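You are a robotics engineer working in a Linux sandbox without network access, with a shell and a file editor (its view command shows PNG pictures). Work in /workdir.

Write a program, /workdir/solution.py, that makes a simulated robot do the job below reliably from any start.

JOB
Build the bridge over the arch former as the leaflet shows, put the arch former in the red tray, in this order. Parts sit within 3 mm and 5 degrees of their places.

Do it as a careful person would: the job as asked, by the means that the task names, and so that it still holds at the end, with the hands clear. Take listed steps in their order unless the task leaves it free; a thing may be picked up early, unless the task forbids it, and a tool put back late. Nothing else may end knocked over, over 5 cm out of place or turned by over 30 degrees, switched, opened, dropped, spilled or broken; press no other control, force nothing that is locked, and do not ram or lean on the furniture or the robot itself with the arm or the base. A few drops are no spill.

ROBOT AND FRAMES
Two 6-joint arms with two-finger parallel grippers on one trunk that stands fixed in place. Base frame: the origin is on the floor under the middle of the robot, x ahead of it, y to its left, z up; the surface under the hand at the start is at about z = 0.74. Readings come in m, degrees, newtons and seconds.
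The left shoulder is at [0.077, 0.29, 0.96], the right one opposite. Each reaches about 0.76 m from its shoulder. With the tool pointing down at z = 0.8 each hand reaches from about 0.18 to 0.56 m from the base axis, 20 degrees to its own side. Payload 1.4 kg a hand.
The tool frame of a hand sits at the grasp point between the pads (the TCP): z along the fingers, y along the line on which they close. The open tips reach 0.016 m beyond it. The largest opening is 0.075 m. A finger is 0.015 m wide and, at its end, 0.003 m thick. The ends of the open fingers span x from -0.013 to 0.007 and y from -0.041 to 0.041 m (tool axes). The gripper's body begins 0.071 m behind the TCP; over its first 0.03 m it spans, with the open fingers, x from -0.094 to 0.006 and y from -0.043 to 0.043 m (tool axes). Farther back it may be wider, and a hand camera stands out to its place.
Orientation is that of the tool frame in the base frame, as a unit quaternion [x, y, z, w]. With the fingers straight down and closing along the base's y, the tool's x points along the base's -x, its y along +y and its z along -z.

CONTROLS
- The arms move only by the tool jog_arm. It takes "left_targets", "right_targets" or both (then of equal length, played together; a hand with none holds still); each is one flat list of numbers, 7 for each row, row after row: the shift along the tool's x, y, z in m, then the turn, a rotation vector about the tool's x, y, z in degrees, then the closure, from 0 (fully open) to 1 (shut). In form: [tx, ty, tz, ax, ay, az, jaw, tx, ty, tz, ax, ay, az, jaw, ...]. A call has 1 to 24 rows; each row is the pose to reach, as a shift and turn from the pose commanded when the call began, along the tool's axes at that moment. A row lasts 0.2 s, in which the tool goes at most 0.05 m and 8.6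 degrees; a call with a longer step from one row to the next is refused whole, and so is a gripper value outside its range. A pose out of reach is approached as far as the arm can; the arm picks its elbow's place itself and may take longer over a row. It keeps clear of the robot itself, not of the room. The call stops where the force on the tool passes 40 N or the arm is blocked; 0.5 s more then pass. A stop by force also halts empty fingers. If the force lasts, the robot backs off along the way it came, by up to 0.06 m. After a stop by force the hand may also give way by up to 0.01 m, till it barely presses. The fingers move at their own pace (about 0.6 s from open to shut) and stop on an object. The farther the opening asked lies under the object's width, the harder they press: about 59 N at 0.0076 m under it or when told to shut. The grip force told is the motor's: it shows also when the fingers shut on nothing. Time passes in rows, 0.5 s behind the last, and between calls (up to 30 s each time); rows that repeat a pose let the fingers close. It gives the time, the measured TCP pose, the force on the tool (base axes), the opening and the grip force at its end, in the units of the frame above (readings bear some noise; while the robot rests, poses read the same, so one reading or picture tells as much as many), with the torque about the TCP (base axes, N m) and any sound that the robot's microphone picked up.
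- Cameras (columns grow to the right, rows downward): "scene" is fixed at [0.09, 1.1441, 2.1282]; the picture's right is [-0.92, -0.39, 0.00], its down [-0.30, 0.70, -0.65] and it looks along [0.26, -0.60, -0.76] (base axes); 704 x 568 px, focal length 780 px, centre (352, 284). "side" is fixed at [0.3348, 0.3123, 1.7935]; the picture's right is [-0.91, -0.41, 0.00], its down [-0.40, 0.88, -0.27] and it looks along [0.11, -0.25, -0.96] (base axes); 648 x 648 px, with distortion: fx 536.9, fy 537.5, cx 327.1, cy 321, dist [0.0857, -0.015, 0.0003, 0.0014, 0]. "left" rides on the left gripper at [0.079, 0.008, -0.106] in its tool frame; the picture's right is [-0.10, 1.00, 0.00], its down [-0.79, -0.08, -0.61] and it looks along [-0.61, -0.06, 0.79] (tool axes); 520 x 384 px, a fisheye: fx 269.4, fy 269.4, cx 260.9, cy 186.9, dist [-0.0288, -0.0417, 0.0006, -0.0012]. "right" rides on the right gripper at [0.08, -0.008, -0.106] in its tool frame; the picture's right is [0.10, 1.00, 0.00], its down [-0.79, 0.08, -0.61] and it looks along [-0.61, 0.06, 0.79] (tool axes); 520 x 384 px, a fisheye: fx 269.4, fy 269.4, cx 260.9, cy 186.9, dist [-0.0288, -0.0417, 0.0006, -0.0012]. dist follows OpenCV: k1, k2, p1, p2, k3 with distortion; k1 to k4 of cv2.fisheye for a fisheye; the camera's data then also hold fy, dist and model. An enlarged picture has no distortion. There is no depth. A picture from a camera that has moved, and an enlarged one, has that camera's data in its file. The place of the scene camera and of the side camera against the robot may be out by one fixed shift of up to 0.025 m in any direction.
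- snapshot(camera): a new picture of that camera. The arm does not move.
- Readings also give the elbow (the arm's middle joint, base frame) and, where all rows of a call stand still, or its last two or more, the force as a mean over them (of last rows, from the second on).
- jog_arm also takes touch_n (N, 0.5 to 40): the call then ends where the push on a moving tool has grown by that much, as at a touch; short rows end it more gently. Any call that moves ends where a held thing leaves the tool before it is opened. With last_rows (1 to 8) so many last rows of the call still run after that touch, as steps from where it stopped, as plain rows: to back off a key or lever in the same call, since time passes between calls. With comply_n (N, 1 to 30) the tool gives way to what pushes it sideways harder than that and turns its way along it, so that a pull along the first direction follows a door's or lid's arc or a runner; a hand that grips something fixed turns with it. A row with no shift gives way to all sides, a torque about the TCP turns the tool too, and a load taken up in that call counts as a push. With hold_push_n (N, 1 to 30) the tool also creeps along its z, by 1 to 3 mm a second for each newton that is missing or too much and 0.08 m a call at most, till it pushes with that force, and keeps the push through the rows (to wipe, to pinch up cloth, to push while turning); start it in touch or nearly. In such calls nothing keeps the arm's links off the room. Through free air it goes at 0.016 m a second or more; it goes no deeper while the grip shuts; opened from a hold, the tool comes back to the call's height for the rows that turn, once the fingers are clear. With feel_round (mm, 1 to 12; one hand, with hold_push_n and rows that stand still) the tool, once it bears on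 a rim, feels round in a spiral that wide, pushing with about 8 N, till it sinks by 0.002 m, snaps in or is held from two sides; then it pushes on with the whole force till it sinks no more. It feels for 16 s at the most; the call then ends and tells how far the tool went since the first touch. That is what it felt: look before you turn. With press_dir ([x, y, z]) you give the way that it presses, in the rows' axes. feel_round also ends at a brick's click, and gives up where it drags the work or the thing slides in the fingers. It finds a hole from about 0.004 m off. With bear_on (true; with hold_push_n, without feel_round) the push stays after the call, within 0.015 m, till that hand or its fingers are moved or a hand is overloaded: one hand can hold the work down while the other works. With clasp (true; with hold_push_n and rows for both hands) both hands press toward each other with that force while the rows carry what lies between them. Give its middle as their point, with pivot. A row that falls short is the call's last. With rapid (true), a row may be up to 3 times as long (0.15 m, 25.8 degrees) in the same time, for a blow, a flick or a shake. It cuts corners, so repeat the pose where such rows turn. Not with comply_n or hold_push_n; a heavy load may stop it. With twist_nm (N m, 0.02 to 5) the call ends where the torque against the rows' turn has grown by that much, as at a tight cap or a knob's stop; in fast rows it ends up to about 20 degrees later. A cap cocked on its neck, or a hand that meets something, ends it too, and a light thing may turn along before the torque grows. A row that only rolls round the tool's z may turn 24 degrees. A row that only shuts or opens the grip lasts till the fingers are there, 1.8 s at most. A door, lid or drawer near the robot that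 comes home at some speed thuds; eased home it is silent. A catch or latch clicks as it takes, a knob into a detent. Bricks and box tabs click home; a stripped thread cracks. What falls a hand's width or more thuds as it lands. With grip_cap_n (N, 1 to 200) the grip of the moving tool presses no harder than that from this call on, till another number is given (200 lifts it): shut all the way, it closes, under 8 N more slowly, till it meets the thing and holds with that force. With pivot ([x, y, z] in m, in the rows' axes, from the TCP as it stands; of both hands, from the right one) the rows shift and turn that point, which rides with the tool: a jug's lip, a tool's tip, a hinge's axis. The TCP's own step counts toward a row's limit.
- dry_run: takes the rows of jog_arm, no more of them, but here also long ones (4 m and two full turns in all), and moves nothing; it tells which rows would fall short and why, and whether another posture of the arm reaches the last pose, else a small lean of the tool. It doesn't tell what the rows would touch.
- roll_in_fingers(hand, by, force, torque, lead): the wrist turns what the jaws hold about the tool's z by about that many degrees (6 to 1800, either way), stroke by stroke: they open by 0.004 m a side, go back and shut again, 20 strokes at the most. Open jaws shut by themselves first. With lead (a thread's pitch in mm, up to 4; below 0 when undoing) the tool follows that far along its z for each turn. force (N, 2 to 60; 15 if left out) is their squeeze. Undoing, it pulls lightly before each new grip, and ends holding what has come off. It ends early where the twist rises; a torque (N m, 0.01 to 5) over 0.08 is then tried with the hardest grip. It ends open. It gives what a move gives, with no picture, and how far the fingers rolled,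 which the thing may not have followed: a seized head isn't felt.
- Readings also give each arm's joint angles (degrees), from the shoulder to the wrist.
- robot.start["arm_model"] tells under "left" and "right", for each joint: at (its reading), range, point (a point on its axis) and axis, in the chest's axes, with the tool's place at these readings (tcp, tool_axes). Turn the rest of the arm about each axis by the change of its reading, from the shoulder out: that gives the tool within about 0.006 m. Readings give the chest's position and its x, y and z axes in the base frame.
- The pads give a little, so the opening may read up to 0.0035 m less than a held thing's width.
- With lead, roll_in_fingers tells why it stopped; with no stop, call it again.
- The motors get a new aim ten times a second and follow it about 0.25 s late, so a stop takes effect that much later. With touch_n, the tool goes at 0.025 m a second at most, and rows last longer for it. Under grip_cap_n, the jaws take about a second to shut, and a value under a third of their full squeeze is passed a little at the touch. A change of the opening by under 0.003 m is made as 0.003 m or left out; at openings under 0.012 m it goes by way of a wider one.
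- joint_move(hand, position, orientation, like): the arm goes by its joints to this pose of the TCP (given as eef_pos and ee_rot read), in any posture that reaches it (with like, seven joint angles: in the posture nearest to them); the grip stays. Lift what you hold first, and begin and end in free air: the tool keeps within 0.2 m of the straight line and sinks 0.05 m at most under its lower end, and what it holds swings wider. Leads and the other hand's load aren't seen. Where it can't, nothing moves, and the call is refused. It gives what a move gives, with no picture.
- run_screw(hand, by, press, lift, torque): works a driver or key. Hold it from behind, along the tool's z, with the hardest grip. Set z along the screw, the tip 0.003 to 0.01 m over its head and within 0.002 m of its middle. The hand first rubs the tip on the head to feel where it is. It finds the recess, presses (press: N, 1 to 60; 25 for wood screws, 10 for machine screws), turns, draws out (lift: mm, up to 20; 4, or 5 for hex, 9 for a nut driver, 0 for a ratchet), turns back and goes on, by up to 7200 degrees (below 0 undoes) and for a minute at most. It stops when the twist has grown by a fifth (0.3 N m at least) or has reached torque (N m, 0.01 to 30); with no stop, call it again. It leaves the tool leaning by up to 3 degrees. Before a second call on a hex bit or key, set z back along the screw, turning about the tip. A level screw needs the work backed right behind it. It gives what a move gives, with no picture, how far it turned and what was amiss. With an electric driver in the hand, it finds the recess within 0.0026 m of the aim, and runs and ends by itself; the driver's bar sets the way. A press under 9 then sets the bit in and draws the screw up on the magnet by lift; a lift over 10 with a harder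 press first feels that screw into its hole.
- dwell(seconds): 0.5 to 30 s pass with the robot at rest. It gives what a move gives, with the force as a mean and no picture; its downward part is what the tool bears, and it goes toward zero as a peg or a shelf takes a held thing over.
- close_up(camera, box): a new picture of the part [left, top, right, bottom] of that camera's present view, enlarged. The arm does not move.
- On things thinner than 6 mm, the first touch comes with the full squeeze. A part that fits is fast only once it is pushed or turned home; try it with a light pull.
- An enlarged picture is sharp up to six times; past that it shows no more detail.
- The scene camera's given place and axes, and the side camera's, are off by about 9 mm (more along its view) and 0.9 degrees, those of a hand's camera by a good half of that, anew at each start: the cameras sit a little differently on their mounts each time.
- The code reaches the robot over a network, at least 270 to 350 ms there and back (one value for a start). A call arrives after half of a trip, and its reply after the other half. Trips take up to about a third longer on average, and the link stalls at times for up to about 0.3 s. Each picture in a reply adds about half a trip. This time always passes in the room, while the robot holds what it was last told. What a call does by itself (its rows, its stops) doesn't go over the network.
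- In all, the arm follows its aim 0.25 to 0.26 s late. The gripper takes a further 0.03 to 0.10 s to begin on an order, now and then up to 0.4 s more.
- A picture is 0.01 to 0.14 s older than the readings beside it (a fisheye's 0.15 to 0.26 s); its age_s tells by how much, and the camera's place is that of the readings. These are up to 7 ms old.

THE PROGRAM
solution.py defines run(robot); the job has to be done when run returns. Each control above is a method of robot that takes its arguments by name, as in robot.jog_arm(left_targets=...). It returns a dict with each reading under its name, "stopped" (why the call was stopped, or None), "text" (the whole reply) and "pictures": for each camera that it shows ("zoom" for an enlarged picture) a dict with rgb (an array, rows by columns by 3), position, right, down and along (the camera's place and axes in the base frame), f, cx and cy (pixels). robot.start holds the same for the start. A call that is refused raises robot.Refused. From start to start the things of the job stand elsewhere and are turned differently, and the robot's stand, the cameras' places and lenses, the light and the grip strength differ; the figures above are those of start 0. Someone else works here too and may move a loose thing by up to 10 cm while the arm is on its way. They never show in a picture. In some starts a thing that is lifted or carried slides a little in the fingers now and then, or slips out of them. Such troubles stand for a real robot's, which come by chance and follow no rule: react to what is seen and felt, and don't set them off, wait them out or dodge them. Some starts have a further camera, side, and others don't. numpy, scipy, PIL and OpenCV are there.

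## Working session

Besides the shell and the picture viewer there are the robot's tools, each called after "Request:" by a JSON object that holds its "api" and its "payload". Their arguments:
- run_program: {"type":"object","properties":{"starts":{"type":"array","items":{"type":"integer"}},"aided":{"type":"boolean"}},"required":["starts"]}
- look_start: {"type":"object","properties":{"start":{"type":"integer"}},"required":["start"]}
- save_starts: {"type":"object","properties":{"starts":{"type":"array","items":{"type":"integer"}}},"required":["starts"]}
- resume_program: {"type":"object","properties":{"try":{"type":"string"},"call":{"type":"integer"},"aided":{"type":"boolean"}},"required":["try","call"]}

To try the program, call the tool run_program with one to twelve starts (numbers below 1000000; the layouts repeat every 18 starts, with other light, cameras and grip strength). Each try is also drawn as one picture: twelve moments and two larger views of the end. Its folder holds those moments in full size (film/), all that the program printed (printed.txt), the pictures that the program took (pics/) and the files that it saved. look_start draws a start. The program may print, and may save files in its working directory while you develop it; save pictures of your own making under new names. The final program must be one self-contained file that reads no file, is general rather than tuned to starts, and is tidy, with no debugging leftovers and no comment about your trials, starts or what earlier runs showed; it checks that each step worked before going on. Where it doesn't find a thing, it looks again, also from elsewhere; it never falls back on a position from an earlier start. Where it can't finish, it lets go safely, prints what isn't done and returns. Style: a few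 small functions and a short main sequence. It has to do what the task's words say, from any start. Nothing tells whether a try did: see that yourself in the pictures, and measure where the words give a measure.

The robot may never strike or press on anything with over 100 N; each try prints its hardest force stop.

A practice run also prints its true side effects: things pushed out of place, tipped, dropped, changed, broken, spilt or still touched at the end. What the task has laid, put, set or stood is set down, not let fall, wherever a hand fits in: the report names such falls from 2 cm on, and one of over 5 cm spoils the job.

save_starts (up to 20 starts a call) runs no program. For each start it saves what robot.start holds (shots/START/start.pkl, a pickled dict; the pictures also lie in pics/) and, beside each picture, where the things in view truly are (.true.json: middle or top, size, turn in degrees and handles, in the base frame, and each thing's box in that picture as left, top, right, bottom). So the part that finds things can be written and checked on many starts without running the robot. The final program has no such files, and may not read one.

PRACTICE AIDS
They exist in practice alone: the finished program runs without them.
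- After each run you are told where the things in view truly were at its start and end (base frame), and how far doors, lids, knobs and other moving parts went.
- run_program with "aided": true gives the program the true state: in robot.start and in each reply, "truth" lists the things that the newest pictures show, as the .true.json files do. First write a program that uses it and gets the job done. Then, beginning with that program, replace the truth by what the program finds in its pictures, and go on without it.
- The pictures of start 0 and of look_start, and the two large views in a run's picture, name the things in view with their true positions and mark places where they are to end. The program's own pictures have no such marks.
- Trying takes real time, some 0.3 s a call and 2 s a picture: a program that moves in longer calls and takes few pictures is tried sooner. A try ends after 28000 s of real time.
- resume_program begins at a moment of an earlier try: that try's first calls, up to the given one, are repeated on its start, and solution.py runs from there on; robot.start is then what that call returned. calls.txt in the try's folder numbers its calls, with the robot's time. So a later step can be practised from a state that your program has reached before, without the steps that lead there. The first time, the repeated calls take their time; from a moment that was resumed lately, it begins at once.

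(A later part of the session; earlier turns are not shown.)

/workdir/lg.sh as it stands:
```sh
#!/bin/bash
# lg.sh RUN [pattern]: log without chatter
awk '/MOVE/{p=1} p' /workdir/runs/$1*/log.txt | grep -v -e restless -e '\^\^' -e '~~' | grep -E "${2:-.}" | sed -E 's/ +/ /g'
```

Request:
{"api": "run_program", "payload": {"starts": [90,91,92,95,96,97,98,99,101,107], "aided": true}}

```text
start 90: the program ran to its end; ended at 186 s after 84 calls; force stops 0; side effects: none; picture: runs/024_start90/film.png
truly, at the start (base frame, m): abutment block middle [0.388, -0.18, 0.764], turned 25.0 degrees; abutment block middle [0.43, -0.383, 0.764], turned -35.0 degrees; arch stone middle [0.386, 0.244, 0.753], turned -57.0 degrees; arch stone middle [0.429, 0.312, 0.753], turned -131.0 degrees; arch stone middle [0.332, 0.369, 0.753], turned -120.0 degrees; arch stone middle [0.371, 0.506, 0.753], turned -178.0 degrees; arch stone middle [0.618, 0.242, 0.753], turned 16.0 degrees; arch stone middle [0.525, 0.444, 0.753], turned 131.0 degrees; keystone middle [0.531, 0.32, 0.753], turned -64.0 degrees; bridge pier middle [0.597, -0.127, 0.772], turned 142.0 degrees; bridge pier middle [0.437, -0.256, 0.772], turned -99.0 degrees; road deck middle [0.377, 0.026, 0.749], turned 96.0 degrees; model lamp post middle [0.518, -0.144, 0.77], turned -129.0 degrees; arch former middle [0.525, 0.012, 0.786], turned 170.0 degrees; red tray top [0.59, -0.285, 0.744], turned -90.0 degrees; red tray middle [0.59, -0.285, 0.752], turned -90.0 degrees
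truly, at the end (base frame, m): abutment block middle [0.388, -0.18, 0.764], turned 25.0 degrees; abutment block middle [0.43, -0.383, 0.764], turned -35.0 degrees; arch stone middle [0.386, 0.244, 0.753], turned -57.0 degrees; arch stone middle [0.429, 0.312, 0.753], turned -131.0 degrees; arch stone middle [0.332, 0.369, 0.753], turned -120.0 degrees; arch stone middle [0.371, 0.506, 0.753], turned -178.0 degrees; arch stone middle [0.618, 0.242, 0.753], turned 16.0 degrees; arch stone middle [0.525, 0.444, 0.753], turned 131.0 degrees; keystone middle [0.531, 0.32, 0.753], turned -64.0 degrees; bridge pier middle [0.597, -0.127, 0.772], turned 142.0 degrees; bridge pier middle [0.437, -0.256, 0.772], turned -99.0 degrees; road deck middle [0.377, 0.026, 0.749], turned 96.0 degrees; model lamp post middle [0.518, -0.144, 0.77], turned -129.0 degrees; arch former middle [0.545, 0.05, 0.786], turned -90.0 degrees; red tray top [0.59, -0.285, 0.744], turned -90.0 degrees; leaflet middle [0.855, 0.052, 0.873], turned -100.0 degrees

start 91: the program ran to its end; ended at 266 s after 122 calls; force stops 0; side effects: none; picture: runs/024_start91/film.png
truly, at the start (base frame, m): abutment block middle [0.347, -0.221, 0.764], turned -14.0 degrees; abutment block middle [0.307, -0.306, 0.764], turned 24.0 degrees; arch stone middle [0.387, -0.024, 0.753], turned -62.0 degrees; arch stone middle [0.388, 0.077, 0.753], turned 10.0 degrees; arch stone middle [0.334, 0.392, 0.753], turned -173.0 degrees; arch stone middle [0.379, 0.325, 0.753], turned 21.0 degrees; arch stone middle [0.608, 0.218, 0.753], turned 175.0 degrees; arch stone middle [0.341, 0.238, 0.753], turned -147.0 degrees; keystone middle [0.536, 0.415, 0.753], turned 86.0 degrees;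 bridge pier middle [0.396, -0.142, 0.772], turned 23.0 degrees; bridge pier middle [0.46, -0.125, 0.772], turned 9.0 degrees; road deck middle [0.316, 0.033, 0.749], turned -91.0 degrees; model lamp post middle [0.417, -0.263, 0.77], turned 70.0 degrees; arch former middle [0.533, 0.114, 0.786], turned -10.0 degrees; red tray top [0.54, -0.285, 0.744], turned -90.0 degrees; red tray middle [0.54, -0.285, 0.752], turned -90.0 degrees
truly, at the end (base frame, m): abutment block middle [0.347, -0.221, 0.764], turned -14.0 degrees; abutment block middle [0.307, -0.306, 0.764], turned 24.0 degrees; arch stone middle [0.387, -0.024, 0.753], turned -62.0 degrees; arch stone middle [0.388, 0.077, 0.753], turned 10.0 degrees; arch stone middle [0.334, 0.392, 0.753], turned -173.0 degrees; arch stone middle [0.379, 0.325, 0.753], turned 21.0 degrees; arch stone middle [0.608, 0.218, 0.753], turned 175.0 degrees; arch stone middle [0.341, 0.238, 0.753], turned -147.0 degrees; keystone middle [0.536, 0.415, 0.753], turned 86.0 degrees; bridge pier middle [0.396, -0.142, 0.772], turned 23.0 degrees; bridge pier middle [0.46, -0.125, 0.772], turned 9.0 degrees; road deck middle [0.316, 0.033, 0.749], turned -91.0 degrees; model lamp post middle [0.417, -0.263, 0.77], turned 70.0 degrees; arch former middle [0.498, 0.048, 0.786], turned -90.0 degrees; red tray top [0.54, -0.285, 0.744], turned -90.0 degrees; leaflet middle [0.817, 0.044, 0.873], turned -102.0 degrees

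start 92: the program ran to its end; ended at 225 s after 97 calls; force stops 0; side effects: none; picture: runs/024_start92/film.png
truly, at the start (base frame, m): abutment block middle [0.3, -0.305, 0.764], turned 152.0 degrees; abutment block middle [0.355, -0.404, 0.764], turned 169.0 degrees; arch stone middle [0.279, 0.135, 0.753], turned 176.0 degrees; arch stone middle [0.629, -0.141, 0.753], turned 4.0 degrees; arch stone middle [0.319, 0.048, 0.753], turned -82.0 degrees; arch stone middle [0.329, 0.216, 0.753], turned 72.0 degrees; arch stone middle [0.608, 0.065, 0.753], turned 80.0 degrees; arch stone middle [0.41, 0.072, 0.753], turned 2.0 degrees; keystone middle [0.485, 0.08, 0.753], turned 4.0 degrees; bridge pier middle [0.276, -0.523, 0.772], turned 144.0 degrees; bridge pier middle [0.373, -0.556, 0.772], turned 94.0 degrees; road deck middle [0.376, -0.218, 0.749], turned -76.0 degrees; model lamp post middle [0.302, -0.637, 0.77], turned -170.0 degrees; arch former middle [0.428, -0.116, 0.786], turned -113.0 degrees; red tray top [0.54, -0.535, 0.744], turned -90.0 degrees; red tray middle [0.54, -0.535, 0.752], turned -90.0 degrees
truly, at the end (base frame, m): abutment block middle [0.3, -0.305, 0.764], turned 152.0 degrees; abutment block middle [0.355, -0.404, 0.764], turned 169.0 degrees; arch stone middle [0.279, 0.135, 0.753], turned 176.0 degrees; arch stone middle [0.538, 0.011, 0.753], turned 15.0 degrees; arch stone middle [0.319, 0.048, 0.753], turned -82.0 degrees; arch stone middle [0.329, 0.216, 0.753], turned 72.0 degrees; arch stone middle [0.608, 0.065, 0.753], turned 80.0 degrees; arch stone middle [0.41, 0.072, 0.753], turned 2.0 degrees; keystone middle [0.485, 0.08, 0.753], turned 4.0 degrees; bridge pier middle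 [0.276, -0.523, 0.772], turned 144.0 degrees; bridge pier middle [0.373, -0.556, 0.772], turned 94.0 degrees; road deck middle [0.376, -0.218, 0.749], turned -76.0 degrees; model lamp post middle [0.302, -0.637, 0.77], turned -170.0 degrees; arch former middle [0.498, -0.199, 0.786], turned -90.0 degrees; red tray top [0.54, -0.535, 0.744], turned -90.0 degrees; leaflet middle [0.766, -0.22, 0.873], turned -89.0 degrees

start 95: the program ran to its end; ended at 217 s after 95 calls; force stops 0; side effects: none; picture: runs/024_start95/film.png
truly, at the start (base frame, m): abutment block middle [0.422, -0.468, 0.764], turned 63.0 degrees; abutment block middle [0.471, -0.243, 0.764], turned 75.0 degrees; arch stone middle [0.533, 0.367, 0.753], turned -164.0 degrees; arch stone middle [0.4, 0.419, 0.753], turned -8.0 degrees; arch stone middle [0.616, 0.326, 0.753], turned 81.0 degrees; arch stone middle [0.472, 0.179, 0.753], turned 16.0 degrees; arch stone middle [0.462, 0.016, 0.753], turned -3.0 degrees; arch stone middle [0.492, 0.253, 0.753], turned -128.0 degrees; keystone middle [0.632, 0.261, 0.753], turned 64.0 degrees; bridge pier middle [0.494, -0.165, 0.772], turned -155.0 degrees; bridge pier middle [0.452, -0.382, 0.772], turned -173.0 degrees; road deck middle [0.394, -0.009, 0.749], turned -86.0 degrees; model lamp post middle [0.456, -0.089, 0.77], turned 35.0 degrees; arch former middle [0.675, -0.164, 0.784], turned -168.0 degrees; red tray top [0.64, -0.335, 0.744], turned -90.0 degrees
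truly, at the end (base frame, m): abutment block middle [0.422, -0.468, 0.764], turned 63.0 degrees; abutment block middle [0.471, -0.243, 0.764], turned 75.0 degrees; arch stone middle [0.533, 0.367, 0.753], turned -164.0 degrees; arch stone middle [0.4, 0.419, 0.753], turned -8.0 degrees; arch stone middle [0.616, 0.326, 0.753], turned 81.0 degrees; arch stone middle [0.472, 0.179, 0.753], turned 16.0 degrees; arch stone middle [0.462, 0.016, 0.753], turned -3.0 degrees; arch stone middle [0.492, 0.253, 0.753], turned -128.0 degrees; keystone middle [0.632, 0.261, 0.753], turned 64.0 degrees; bridge pier middle [0.494, -0.165, 0.772], turned -155.0 degrees; bridge pier middle [0.452, -0.382, 0.772], turned -173.0 degrees; road deck middle [0.394, -0.009, 0.749], turned -86.0 degrees; model lamp post middle [0.456, -0.089, 0.77], turned 35.0 degrees; arch former middle [0.597, 0.0, 0.786], turned -90.0 degrees; red tray top [0.64, -0.335, 0.744], turned -90.0 degrees; leaflet middle [0.896, -0.015, 0.873], turned -81.0 degrees

start 96: the program ran to its end; ended at 264 s after 112 calls; force stops 0; side effects: none; picture: runs/024_start96/film.png
truly, at the start (base frame, m): abutment block middle [0.37, -0.19, 0.764], turned 85.0 degrees; abutment block middle [0.471, -0.2, 0.764], turned 140.0 degrees; arch stone middle [0.421, 0.291, 0.753], turned 106.0 degrees; arch stone middle [0.521, 0.45, 0.753], turned 93.0 degrees; arch stone middle [0.39, 0.219, 0.753], turned -32.0 degrees; arch stone middle [0.445, 0.526, 0.753], turned 87.0 degrees; arch stone middle [0.446, 0.382, 0.753], turned 6.0 degrees; arch stone middle [0.641, 0.311, 0.753], turned -11.0 degrees; keystone middle [0.572, 0.279, 0.753], turned -105.0 degrees; bridge pier middle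 [0.485, -0.097, 0.772], turned 22.0 degrees; bridge pier middle [0.699, -0.036, 0.772], turned 95.0 degrees; road deck middle [0.472, 0.09, 0.749], turned -85.0 degrees; model lamp post middle [0.43, -0.345, 0.77], turned 14.0 degrees; arch former middle [0.616, 0.145, 0.786], turned -13.0 degrees; red tray top [0.64, -0.285, 0.744], turned -90.0 degrees; red tray middle [0.64, -0.285, 0.752], turned -90.0 degrees
truly, at the end (base frame, m): abutment block middle [0.37, -0.19, 0.764], turned 85.0 degrees; abutment block middle [0.471, -0.2, 0.764], turned 140.0 degrees; arch stone middle [0.421, 0.291, 0.753], turned 106.0 degrees; arch stone middle [0.521, 0.45, 0.753], turned 93.0 degrees; arch stone middle [0.39, 0.219, 0.753], turned -32.0 degrees; arch stone middle [0.445, 0.526, 0.753], turned 87.0 degrees; arch stone middle [0.446, 0.382, 0.753], turned 6.0 degrees; arch stone middle [0.641, 0.311, 0.753], turned -11.0 degrees; keystone middle [0.572, 0.279, 0.753], turned -105.0 degrees; bridge pier middle [0.485, -0.097, 0.772], turned 22.0 degrees; bridge pier middle [0.401, -0.096, 0.772], turned 106.0 degrees; road deck middle [0.472, 0.09, 0.749], turned -85.0 degrees; model lamp post middle [0.43, -0.345, 0.77], turned 14.0 degrees; arch former middle [0.597, 0.048, 0.786], turned -90.0 degrees; red tray top [0.64, -0.285, 0.744], turned -90.0 degrees; leaflet middle [0.893, 0.16, 0.873], turned -80.0 degrees

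start 97: the program ran to its end; ended at 295 s after 123 calls; force stops 0; side effects: none; picture: runs/024_start97/film.png
truly, at the start (base frame, m): abutment block middle [0.419, -0.24, 0.764], turned -28.0 degrees; abutment block middle [0.442, -0.428, 0.764], turned -101.0 degrees; arch stone middle [0.472, 0.078, 0.753], turned -134.0 degrees; arch stone middle [0.56, 0.332, 0.753], turned 8.0 degrees; arch stone middle [0.476, 0.281, 0.753], turned -178.0 degrees; arch stone middle [0.398, 0.254, 0.753], turned -20.0 degrees; arch stone middle [0.395, 0.506, 0.753], turned 45.0 degrees; arch stone middle [0.501, 0.5, 0.753], turned -61.0 degrees; keystone middle [0.486, 0.354, 0.753], turned 121.0 degrees; bridge pier middle [0.476, -0.057, 0.772], turned 58.0 degrees; bridge pier middle [0.366, -0.32, 0.772], turned -164.0 degrees; road deck middle [0.396, 0.059, 0.749], turned -88.0 degrees; model lamp post middle [0.357, -0.132, 0.77], turned 30.0 degrees; arch former middle [0.689, -0.116, 0.784], turned 88.0 degrees; red tray top [0.599, -0.341, 0.744], turned 10.0 degrees; red tray middle [0.599, -0.341, 0.752], turned 10.0 degrees
truly, at the end (base frame, m): abutment block middle [0.419, -0.24, 0.764], turned -28.0 degrees; abutment block middle [0.442, -0.428, 0.764], turned -101.0 degrees; arch stone middle [0.472, 0.078, 0.753], turned -134.0 degrees; arch stone middle [0.56, 0.332, 0.753], turned 8.0 degrees; arch stone middle [0.476, 0.281, 0.753], turned -178.0 degrees; arch stone middle [0.398, 0.254, 0.753], turned -20.0 degrees; arch stone middle [0.395, 0.506, 0.753], turned 45.0 degrees; arch stone middle [0.501, 0.5, 0.753], turned -61.0 degrees; keystone middle [0.486, 0.354, 0.753], turned 121.0 degrees; bridge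 pier middle [0.476, -0.057, 0.772], turned 58.0 degrees; bridge pier middle [0.366, -0.32, 0.772], turned -164.0 degrees; road deck middle [0.396, 0.059, 0.749], turned -88.0 degrees; model lamp post middle [0.357, -0.132, 0.77], turned 30.0 degrees; arch former middle [0.596, 0.049, 0.786], turned -90.0 degrees; red tray top [0.599, -0.341, 0.744], turned 10.0 degrees; leaflet middle [0.872, 0.136, 0.873], turned -88.0 degrees

start 98: the program ran to its end; ended at 260 s after 114 calls; force stops 0; side effects: none; picture: runs/024_start98/film.png
truly, at the start (base frame, m): abutment block middle [0.444, -0.207, 0.764], turned 97.0 degrees; abutment block middle [0.366, -0.333, 0.764], turned 21.0 degrees; arch stone middle [0.478, 0.22, 0.753], turned -176.0 degrees; arch stone middle [0.419, 0.465, 0.753], turned 176.0 degrees; arch stone middle [0.366, 0.269, 0.753], turned -92.0 degrees; arch stone middle [0.543, 0.372, 0.753], turned -40.0 degrees; arch stone middle [0.364, 0.195, 0.753], turned 178.0 degrees; arch stone middle [0.578, 0.18, 0.753], turned 129.0 degrees; keystone middle [0.675, 0.043, 0.753], turned 36.0 degrees; bridge pier middle [0.45, -0.389, 0.772], turned -79.0 degrees; bridge pier middle [0.364, -0.466, 0.772], turned -116.0 degrees; road deck middle [0.375, -0.059, 0.749], turned -89.0 degrees; model lamp post middle [0.364, -0.231, 0.77], turned -93.0 degrees; arch former middle [0.564, -0.153, 0.786], turned -152.0 degrees; red tray top [0.59, -0.385, 0.744], turned -90.0 degrees; red tray middle [0.59, -0.385, 0.752], turned -90.0 degrees
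truly, at the end (base frame, m): abutment block middle [0.444, -0.207, 0.764], turned 97.0 degrees; abutment block middle [0.366, -0.333, 0.764], turned 21.0 degrees; arch stone middle [0.478, 0.22, 0.753], turned -176.0 degrees; arch stone middle [0.419, 0.465, 0.753], turned 176.0 degrees; arch stone middle [0.366, 0.269, 0.753], turned -92.0 degrees; arch stone middle [0.543, 0.372, 0.753], turned -40.0 degrees; arch stone middle [0.364, 0.195, 0.753], turned 178.0 degrees; arch stone middle [0.582, 0.285, 0.753], turned -165.0 degrees; keystone middle [0.569, 0.17, 0.753], turned 90.0 degrees; bridge pier middle [0.45, -0.389, 0.772], turned -79.0 degrees; bridge pier middle [0.364, -0.466, 0.772], turned -116.0 degrees; road deck middle [0.375, -0.059, 0.749], turned -89.0 degrees; model lamp post middle [0.364, -0.231, 0.77], turned -93.0 degrees; arch former middle [0.546, -0.049, 0.786], turned -89.0 degrees; red tray top [0.59, -0.385, 0.744], turned -90.0 degrees; leaflet middle [0.87, -0.048, 0.873], turned -105.0 degrees

start 99: the program ran to its end; ended at 190 s after 88 calls; force stops 0; side effects: none; picture: runs/024_start99/film.png
truly, at the start (base frame, m): abutment block middle [0.303, -0.242, 0.764], turned -97.0 degrees; abutment block middle [0.233, -0.34, 0.764], turned 91.0 degrees; arch stone middle [0.336, 0.262, 0.753], turned 43.0 degrees; arch stone middle [0.242, 0.194, 0.753], turned 124.0 degrees; arch stone middle [0.367, 0.349, 0.753], turned -161.0 degrees; arch stone middle [0.309, 0.143, 0.753], turned -103.0 degrees; arch stone middle [0.533, 0.435, 0.753], turned -112.0 degrees; arch stone middle [0.434, 0.467, 0.753], turned 76.0 degrees; keystone middle [0.525, 0.272, 0.753], turned 0.0 degrees; bridge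 pier middle [0.32, -0.446, 0.772], turned 53.0 degrees; bridge pier middle [0.364, -0.321, 0.772], turned -45.0 degrees; road deck middle [0.291, -0.043, 0.749], turned -66.0 degrees; model lamp post middle [0.331, -0.375, 0.77], turned -164.0 degrees; arch former middle [0.53, 0.099, 0.786], turned 41.0 degrees; red tray top [0.49, -0.335, 0.744], turned -90.0 degrees; red tray middle [0.49, -0.335, 0.752], turned -90.0 degrees
truly, at the end (base frame, m): abutment block middle [0.303, -0.242, 0.764], turned -97.0 degrees; abutment block middle [0.233, -0.34, 0.764], turned 91.0 degrees; arch stone middle [0.336, 0.262, 0.753], turned 43.0 degrees; arch stone middle [0.242, 0.194, 0.753], turned 124.0 degrees; arch stone middle [0.367, 0.349, 0.753], turned -161.0 degrees; arch stone middle [0.309, 0.143, 0.753], turned -103.0 degrees; arch stone middle [0.533, 0.435, 0.753], turned -112.0 degrees; arch stone middle [0.434, 0.467, 0.753], turned 76.0 degrees; keystone middle [0.525, 0.272, 0.753], turned 0.0 degrees; bridge pier middle [0.32, -0.446, 0.772], turned 53.0 degrees; bridge pier middle [0.364, -0.321, 0.772], turned -45.0 degrees; road deck middle [0.291, -0.043, 0.749], turned -66.0 degrees; model lamp post middle [0.331, -0.375, 0.77], turned -164.0 degrees; arch former middle [0.446, -0.001, 0.786], turned -90.0 degrees; red tray top [0.49, -0.335, 0.744], turned -90.0 degrees; leaflet middle [0.757, -0.018, 0.873], turned -87.0 degrees

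start 101: the program ran to its end; ended at 189 s after 87 calls; force stops 0; side effects: none; picture: runs/024_start101/film.png
truly, at the start (base frame, m): abutment block middle [0.373, -0.353, 0.764], turned 7.0 degrees; abutment block middle [0.447, -0.255, 0.764], turned 81.0 degrees; arch stone middle [0.492, 0.264, 0.753], turned 73.0 degrees; arch stone middle [0.454, 0.091, 0.753], turned 166.0 degrees; arch stone middle [0.686, 0.212, 0.753], turned 18.0 degrees; arch stone middle [0.396, 0.342, 0.753], turned 172.0 degrees; arch stone middle [0.551, 0.394, 0.753], turned 90.0 degrees; arch stone middle [0.532, 0.198, 0.753], turned -46.0 degrees; keystone middle [0.44, -0.095, 0.753], turned -37.0 degrees; bridge pier middle [0.321, -0.155, 0.772], turned -175.0 degrees; bridge pier middle [0.348, -0.276, 0.772], turned -17.0 degrees; road deck middle [0.375, -0.05, 0.749], turned -90.0 degrees; model lamp post middle [0.346, -0.453, 0.77], turned -32.0 degrees; arch former middle [0.589, 0.024, 0.786], turned -15.0 degrees; red tray top [0.59, -0.385, 0.744], turned -90.0 degrees; red tray middle [0.59, -0.385, 0.752], turned -90.0 degrees
truly, at the end (base frame, m): abutment block middle [0.373, -0.353, 0.764], turned 7.0 degrees; abutment block middle [0.447, -0.255, 0.764], turned 81.0 degrees; arch stone middle [0.492, 0.264, 0.753], turned 73.0 degrees; arch stone middle [0.454, 0.091, 0.753], turned 166.0 degrees; arch stone middle [0.686, 0.212, 0.753], turned 18.0 degrees; arch stone middle [0.396, 0.342, 0.753], turned 172.0 degrees; arch stone middle [0.551, 0.394, 0.753], turned 90.0 degrees; arch stone middle [0.532, 0.198, 0.753], turned -46.0 degrees; keystone middle [0.44, -0.095, 0.753], turned -37.0 degrees; bridge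 pier middle [0.321, -0.155, 0.772], turned -175.0 degrees; bridge pier middle [0.348, -0.276, 0.772], turned -17.0 degrees; road deck middle [0.375, -0.05, 0.749], turned -90.0 degrees; model lamp post middle [0.346, -0.453, 0.77], turned -32.0 degrees; arch former middle [0.548, -0.051, 0.786], turned -91.0 degrees; red tray top [0.59, -0.385, 0.744], turned -90.0 degrees; leaflet middle [0.86, 0.009, 0.873], turned -85.0 degrees

start 107: the program ran to its end; ended at 193 s after 92 calls; force stops 0; side effects: none; picture: runs/024_start107/film.png
truly, at the start (base frame, m): abutment block middle [0.394, -0.312, 0.764], turned -119.0 degrees; abutment block middle [0.318, -0.45, 0.764], turned -124.0 degrees; arch stone middle [0.602, 0.211, 0.753], turned 169.0 degrees; arch stone middle [0.493, 0.439, 0.753], turned 6.0 degrees; arch stone middle [0.38, 0.155, 0.753], turned 118.0 degrees; arch stone middle [0.314, 0.237, 0.753], turned -97.0 degrees; arch stone middle [0.371, 0.011, 0.753], turned -178.0 degrees; arch stone middle [0.445, 0.348, 0.753], turned -101.0 degrees; keystone middle [0.596, 0.304, 0.753], turned 114.0 degrees; bridge pier middle [0.393, -0.381, 0.772], turned -92.0 degrees; bridge pier middle [0.339, -0.184, 0.772], turned 157.0 degrees; road deck middle [0.309, 0.013, 0.749], turned -89.0 degrees; model lamp post middle [0.577, -0.178, 0.77], turned 51.0 degrees; arch former middle [0.502, 0.063, 0.786], turned -116.0 degrees; red tray top [0.54, -0.335, 0.744], turned -90.0 degrees; red tray middle [0.54, -0.335, 0.752], turned -90.0 degrees
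truly, at the end (base frame, m): abutment block middle [0.394, -0.312, 0.764], turned -119.0 degrees; abutment block middle [0.318, -0.45, 0.764], turned -124.0 degrees; arch stone middle [0.602, 0.211, 0.753], turned 169.0 degrees; arch stone middle [0.493, 0.439, 0.753], turned 6.0 degrees; arch stone middle [0.38, 0.155, 0.753], turned 118.0 degrees; arch stone middle [0.314, 0.237, 0.753], turned -97.0 degrees; arch stone middle [0.371, 0.011, 0.753], turned -178.0 degrees; arch stone middle [0.445, 0.348, 0.753], turned -101.0 degrees; keystone middle [0.596, 0.304, 0.753], turned 114.0 degrees; bridge pier middle [0.393, -0.381, 0.772], turned -92.0 degrees; bridge pier middle [0.339, -0.184, 0.772], turned 157.0 degrees; road deck middle [0.309, 0.013, 0.749], turned -89.0 degrees; model lamp post middle [0.577, -0.178, 0.77], turned 51.0 degrees; arch former middle [0.497, 0.001, 0.786], turned -90.0 degrees; red tray top [0.54, -0.335, 0.744], turned -90.0 degrees; leaflet middle [0.81, -0.001, 0.873], turned -97.0 degrees
```

```bash
cd /workdir; for s in 90 97; do tail -22 runs/024_start$s/log.txt | cut -c1-200; done; for s in 90 91 92 95 96 97 98 99 101 107; do echo == $s; ./lg.sh 024_start$s 'MOVE|SITS|TROUBLE|settle|miss|Error' | cut -c1-170; done
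```

```text
    fill(cell, empty[0])
    ~~~~^^^^^^^^^^^^^^^^
  File "/workdir/src/j_job.py", line 334, in fill
    carry_out(cell, plan(cell, parts, *goals_for(kind, cell.place(site))), site)
    ~~~~~~~~~^^^^^^^^^^^^^^^^^^^^^^^^^^^^^^^^^^^^^^^^^^^^^^^^^^^^^^^^^^^^^^^^^^^
  File "/workdir/src/j_job.py", line 318, in carry_out
    build_in(cell, move, site)
    ~~~~~~~~^^^^^^^^^^^^^^^^^^
  File "/workdir/src/j_job.py", line 291, in build_in
    check_work(cell, arm, part)
    ~~~~~~~~~~^^^^^^^^^^^^^^^^^
  File "/workdir/src/j_job.py", line 142, in check_work
    if part in review(cell, arm, [part] + near, part):
               ~~~~~~^^^^^^^^^^^^^^^^^^^^^^^^^^^^^^^^
  File "/workdir/src/j_job.py", line 124, in review
    truth(cell)
    ~~~~~^^^^^^
  File "/workdir/exp.py", line 70, in truth
    if 'centre' not in t or KIND.get(t['name'],'tray')=='tray':continue
                            ^^^^
NameError: name 'KIND' is not defined

    fill(cell, empty[0])
    ~~~~^^^^^^^^^^^^^^^^
  File "/workdir/src/j_job.py", line 334, in fill
    carry_out(cell, plan(cell, parts, *goals_for(kind, cell.place(site))), site)
    ~~~~~~~~~^^^^^^^^^^^^^^^^^^^^^^^^^^^^^^^^^^^^^^^^^^^^^^^^^^^^^^^^^^^^^^^^^^^
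  File "/workdir/src/j_job.py", line 318, in carry_out
    build_in(cell, move, site)
    ~~~~~~~~^^^^^^^^^^^^^^^^^^
  File "/workdir/src/j_job.py", line 291, in build_in
    check_work(cell, arm, part)
    ~~~~~~~~~~^^^^^^^^^^^^^^^^^
  File "/workdir/src/j_job.py", line 142, in check_work
    if part in review(cell, arm, [part] + near, part):
               ~~~~~~^^^^^^^^^^^^^^^^^^^^^^^^^^^^^^^^
  File "/workdir/src/j_job.py", line 124, in review
    truth(cell)
    ~~~~~^^^^^^
  File "/workdir/exp.py", line 70, in truth
    if 'centre' not in t or KIND.get(t['name'],'tray')=='tray':continue
                            ^^^^
NameError: name 'KIND' is not defined

== 90
[62] MOVE left former w22 twist 0 from [519.1 -14.07] to [579.67 58.82 756. ] last=True tilt 0 lean d36 real 211 cpu 22 sim 124
[75] hover miss [-1.79 0.4 -0.95 0.18 0.5 0.03]
[76] settle [-1.24 -0.5 -1.83]
[77] settle [ 0.16 -0.2 -0.63]
[79] end miss [ 1.71 -0.35 -0.56 0.31 0.33 -0.28] 0.5
[80] settle [ 1.05 -1.04 -0. ]
[81] settle [-0.05 0.06 -0. ]
[84] SITS form0 [-1.01 -0.3 -0.17 -0.19 -0.35 -0.25] 0.78 365 True
NameError: name 'KIND' is not defined
== 91
[64] MOVE left former w40 twist 0 from [561.48 118.65] to [539.13 24.84 756. ] last=True tilt 0 lean d18 real 224 cpu 23 sim 126
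[66] TROUBLE the former is not where it was seen
[88] MOVE left former w40 twist 0 from [548.7 120.74] to [539.13 24.84 756. ] last=True tilt 0 lean d12 real 312 cpu 37 sim 192
[101] hover miss [-0.52 -1.18 -0.87 0.46 0.1 -0.31]
[102] settle [-0.02 0.91 -1.48]
[103] settle [ 1.28 -0.89 1.42]
[104] settle [-1.42 0.81 -2.88]
[107] end miss [ 0.37 -0.67 3.37 0.03 0.2 -0.17] 4.2
[110] hover miss [ 2.3 -1.45 1.52 -0.07 -0.06 -0.12]
[111] settle [-0.65 -0.7 -2.1 ]
[112] settle [-0.35 0.5 -0.2 ]
[113] settle [1.35 0.3 1.5 ]
[116] end miss [-0.25 -0.46 0.45 -0.07 0.16 -0.01] 1.2
[117] settle [-1.12 1.19 -0. ]
[118] settle [0.38 0.29 0. ]
[122] SITS form0 [ 0.39 -1.96 0.11 0.07 -0.03 -0. ] 0.89 399 True
NameError: name 'KIND' is not defined
== 92
[63] MOVE right stone w44 twist 0 from [ 621.81 -115.44] to [530.84 41.16 740. ] last=False tilt 0 lean d24 real 215 cpu 23 sim 133
[75] MOVE right former w40 twist 0 from [ 449.21 -101.79] to [ 522.84 -170.84 756. ] last=True tilt 0 lean d0 real 277 cpu 24 sim 180
[87] hover miss [-0.98 -0.88 -0.69 0.76 0.3 -0.05]
[88] settle [-0.75 -0.12 -1.06]
[89] settle [0.55 0.78 0.24]
[90] settle [-0.75 -0.82 -0.36]
[93] end miss [ 0.05 -0.55 1.26 0.24 0.26 -0. ] 2.2
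[94] settle [ 0.11 0.22 -0. ]
[97] SITS form0 [ 0.45 0.69 -0.11 0.29 0.06 0.14] 0.75 399 True
NameError: name 'KIND' is not defined
== 95
[61] MOVE right former w40 twist 0 from [ 675.92 -197.25] to [ 410.68 -329.31 740. ] last=False tilt 0 lean d48 real 204 cpu 21 sim 123
[73] MOVE right former w22 twist 0 from [ 410.68 -329.31] to [626.68 -9.31 756. ] last=True tilt 0 lean d36 real 260 cpu 22 sim 168
[84] hover miss [-1.75 2.11 -3.46 -0.69 -0.02 0.34]
[85] settle [-0.29 0.38 -2.91]
[86] settle [-1.09 -0.72 -0.11]
[87] settle [1.51 0.28 1.99]
[89] end miss [-0.27 -1.97 -0.29 -0.08 0.2 0.5 ] 0.5
[90] settle [ 0.32 -0.53 0. ]
[91] settle [-0.78 -0.13 -0. ]
[92] settle [ 0.22 0.17 -0. ]
[95] SITS form0 [ 0.34 0.23 -0.23 0.06 -0.21 0.13] 0.82 369 True
NameError: name 'KIND' is not defined
== 96
[61] MOVE right pier w26 twist 0 from [692.42 -30.81] to [394.73 -90.78 740. ] last=False tilt 0 lean d54 real 196 cpu 22 sim 126
[73] MOVE left former w40 twist 0 from [620.37 185.53] to [546.73 369.22 740. ] last=False tilt 0 lean d24 real 260 cpu 24 sim 173
[86] MOVE left former w22 twist 0 from [546.73 369.22] to [626.73 57.22 756. ] last=True tilt 0 lean d30 real 310 cpu 25 sim 209
[97] hover miss [-2.61 1.5 -3.89 0.36 3.16 0.22]
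[98] settle [-0.93 0.28 -3.73]
[99] settle [ 1.87 -0.92 0.47]
[100] settle [-1.13 0.88 -2.23]
[102] end miss [ 0.55 1.58 3.41 -0.1 0.58 -0.24] 4.8
[104] hover miss [-0.42 -0.1 -0.5 -0.16 0.2 -0.38]
[105] settle [ 0.8 -0.45 2.51]
[106] settle [-0.4 0.55 -0.19]
[107] settle [-0.6 0.05 0.01]
[109] end miss [ 0.32 0.19 0.16 0.09 -0.46 -0.31] 0.9
[112] SITS form0 [-0.27 -1.84 -0.04 -0.24 -0.52 -0.45] 0.8 445 True
NameError: name 'KIND' is not defined
== 97
[61] MOVE right former w40 twist -12 from [ 652.55 -125.42] to [ 521.87 -177.36 740. ] last=False tilt 0 lean d42 real 195 cpu 20 sim 125
[66] TROUBLE the fingers met something on their way to the former
[89] MOVE right former w40 twist -18 from [ 652.71 -124.96] to [ 541.87 -181.36 740. ] last=False tilt 0 lean d42 real 301 cpu 34 sim 202
[101] MOVE right former w22 twist 0 from [ 541.87 -181.36] to [629.87 34.64 756. ] last=True tilt 0 lean d42 real 359 cpu 35 sim 246
[112] hover miss [-0.55 0.75 1.9 -0. -0.24 0.38]
[113] settle [-0.79 -0.15 0.33]
[114] settle [1.41 0.65 1.43]
[115] settle [-1.49 -1.45 -3.47]
[117] end miss [ 2.5 -1.54 0.73 0.06 0.49 -0.05] 2.0
[118] settle [ 1.64 -0.44 -0. ]
[119] settle [-0.56 0.56 -0. ]
[120] settle [-0.76 0.06 -0. ]
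[123] SITS form0 [-0.98 -0.67 -0.07 -0.12 -0.64 -0.28] 0.78 358 True
NameError: name 'KIND' is not defined
== 98
[62] MOVE left stone w44 twist 0 from [574.69 194.63] to [582.14 298.44 740. ] last=False tilt 0 lean d18 real 223 cpu 23 sim 124
[74] MOVE left keystone w31 twist 0 from [671.4 50.48] to [566.14 182.44 740. ] last=False tilt 0 lean d54 real 281 cpu 24 sim 170
[86] MOVE right former w40 twist 0 from [ 575.01 -173.98] to [578.14 -37.56 756. ] last=True tilt 0 lean d48 real 330 cpu 25 sim 200
[99] hover miss [ 2.13 -2.22 -0.65 -0.3 -0.01 -0.42]
[100] settle [0.56 0.09 0.33]
[102] end miss [ 2.83 2.32 6.1 0.35 -0.44 0.04] 7.2
[104] hover miss [ 0.44 1.81 -1.2 0.2 -0. 0.06]
[105] settle [-0.03 0.41 -1.23]
[106] settle [-0.23 0.41 -0.53]
[108] end miss [-0.18 1.73 2.5 0.1 0.22 0.06] 3.4
[109] settle [-0.45 0.5 -0. ]
[110] settle [0.75 0.1 0. ]
[111] settle [-0.85 0.1 -0. ]
[114] SITS form0 [-0.14 0.83 0.68 -1.43 -0.33 0.61] 0.78 254 True
NameError: name 'KIND' is not defined
== 99
[62] MOVE left former w40 twist 0 from [509.72 107.77] to [480.16 -11.02 756. ] last=True tilt 0 lean d12 real 218 cpu 22 sim 126
[77] hover miss [-1.32 2.18 -1.88 0.44 0.1 0.04]
[78] settle [0.84 0.03 0.19]
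[79] settle [-0.16 0.43 -0.21]
[82] end miss [-0.03 -1.26 0.55 0.01 -0.15 -0.1 ] 1.1
[83] settle [ 1.05 -0.11 -0. ]
[84] settle [ 0.15 0.49 -0. ]
[88] SITS form0 [-1.07 -0.76 0.28 -0.06 0.01 -0.02] 0.83 414 True
NameError: name 'KIND' is not defined
== 101
[62] MOVE left former w40 twist 0 from [601.7 51.9] to [584.64 -56.44 756. ] last=True tilt 0 lean d54 real 209 cpu 22 sim 124
[74] hover miss [ 3.95 1.49 1.49 0.52 -0.53 0.4 ]
[75] settle [ 0.86 -0.92 1.1 ]
[76] settle [-0.34 0.18 -0.9 ]
[78] end miss [ 2.83 -0.1 6.27 -0.89 -0.52 0.06] 8.0
[80] hover miss [-0.78 -0.05 -2.76 -0.08 0.19 -0.02]
[81] settle [0.01 0.19 0.55]
[83] end miss [-0.99 -0.58 0.65 -0.37 0.89 -0.11] 2.5
[84] settle [ 0.21 -0.48 0. ]
[87] SITS form0 [ 0.41 -1.61 0.29 -0.2 0.06 -0.2 ] 0.76 347 True
NameError: name 'KIND' is not defined
== 107
[64] MOVE right former w40 twist 0 from [540.02 62.8 ] to [541.23 19.59 756. ] last=True tilt 0 lean d30 real 223 cpu 22 sim 125
[77] hover miss [ 1.77 -0.44 2.3 0.21 -0.3 -0.18]
[78] settle [ 0.15 0.32 -0.54]
[81] end miss [ 1.23 1.74 6.03 0.27 -0.13 0.32] 6.9
[83] hover miss [ 0.55 2.39 -1.36 0.2 -0.01 0.41]
[84] settle [0.06 1.17 0.41]
[85] settle [-0.34 -0.63 -1.49]
[86] settle [0.36 0.17 1.01]
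[88] end miss [-0.25 1.02 0.45 -0.02 -0.03 0.06] 1.0
[89] settle [-0.43 -0.06 -0. ]
[92] SITS form0 [ 0.01 0.01 0.74 0.19 -0.07 0.54] 0.75 315 True
NameError: name 'KIND' is not defined
```

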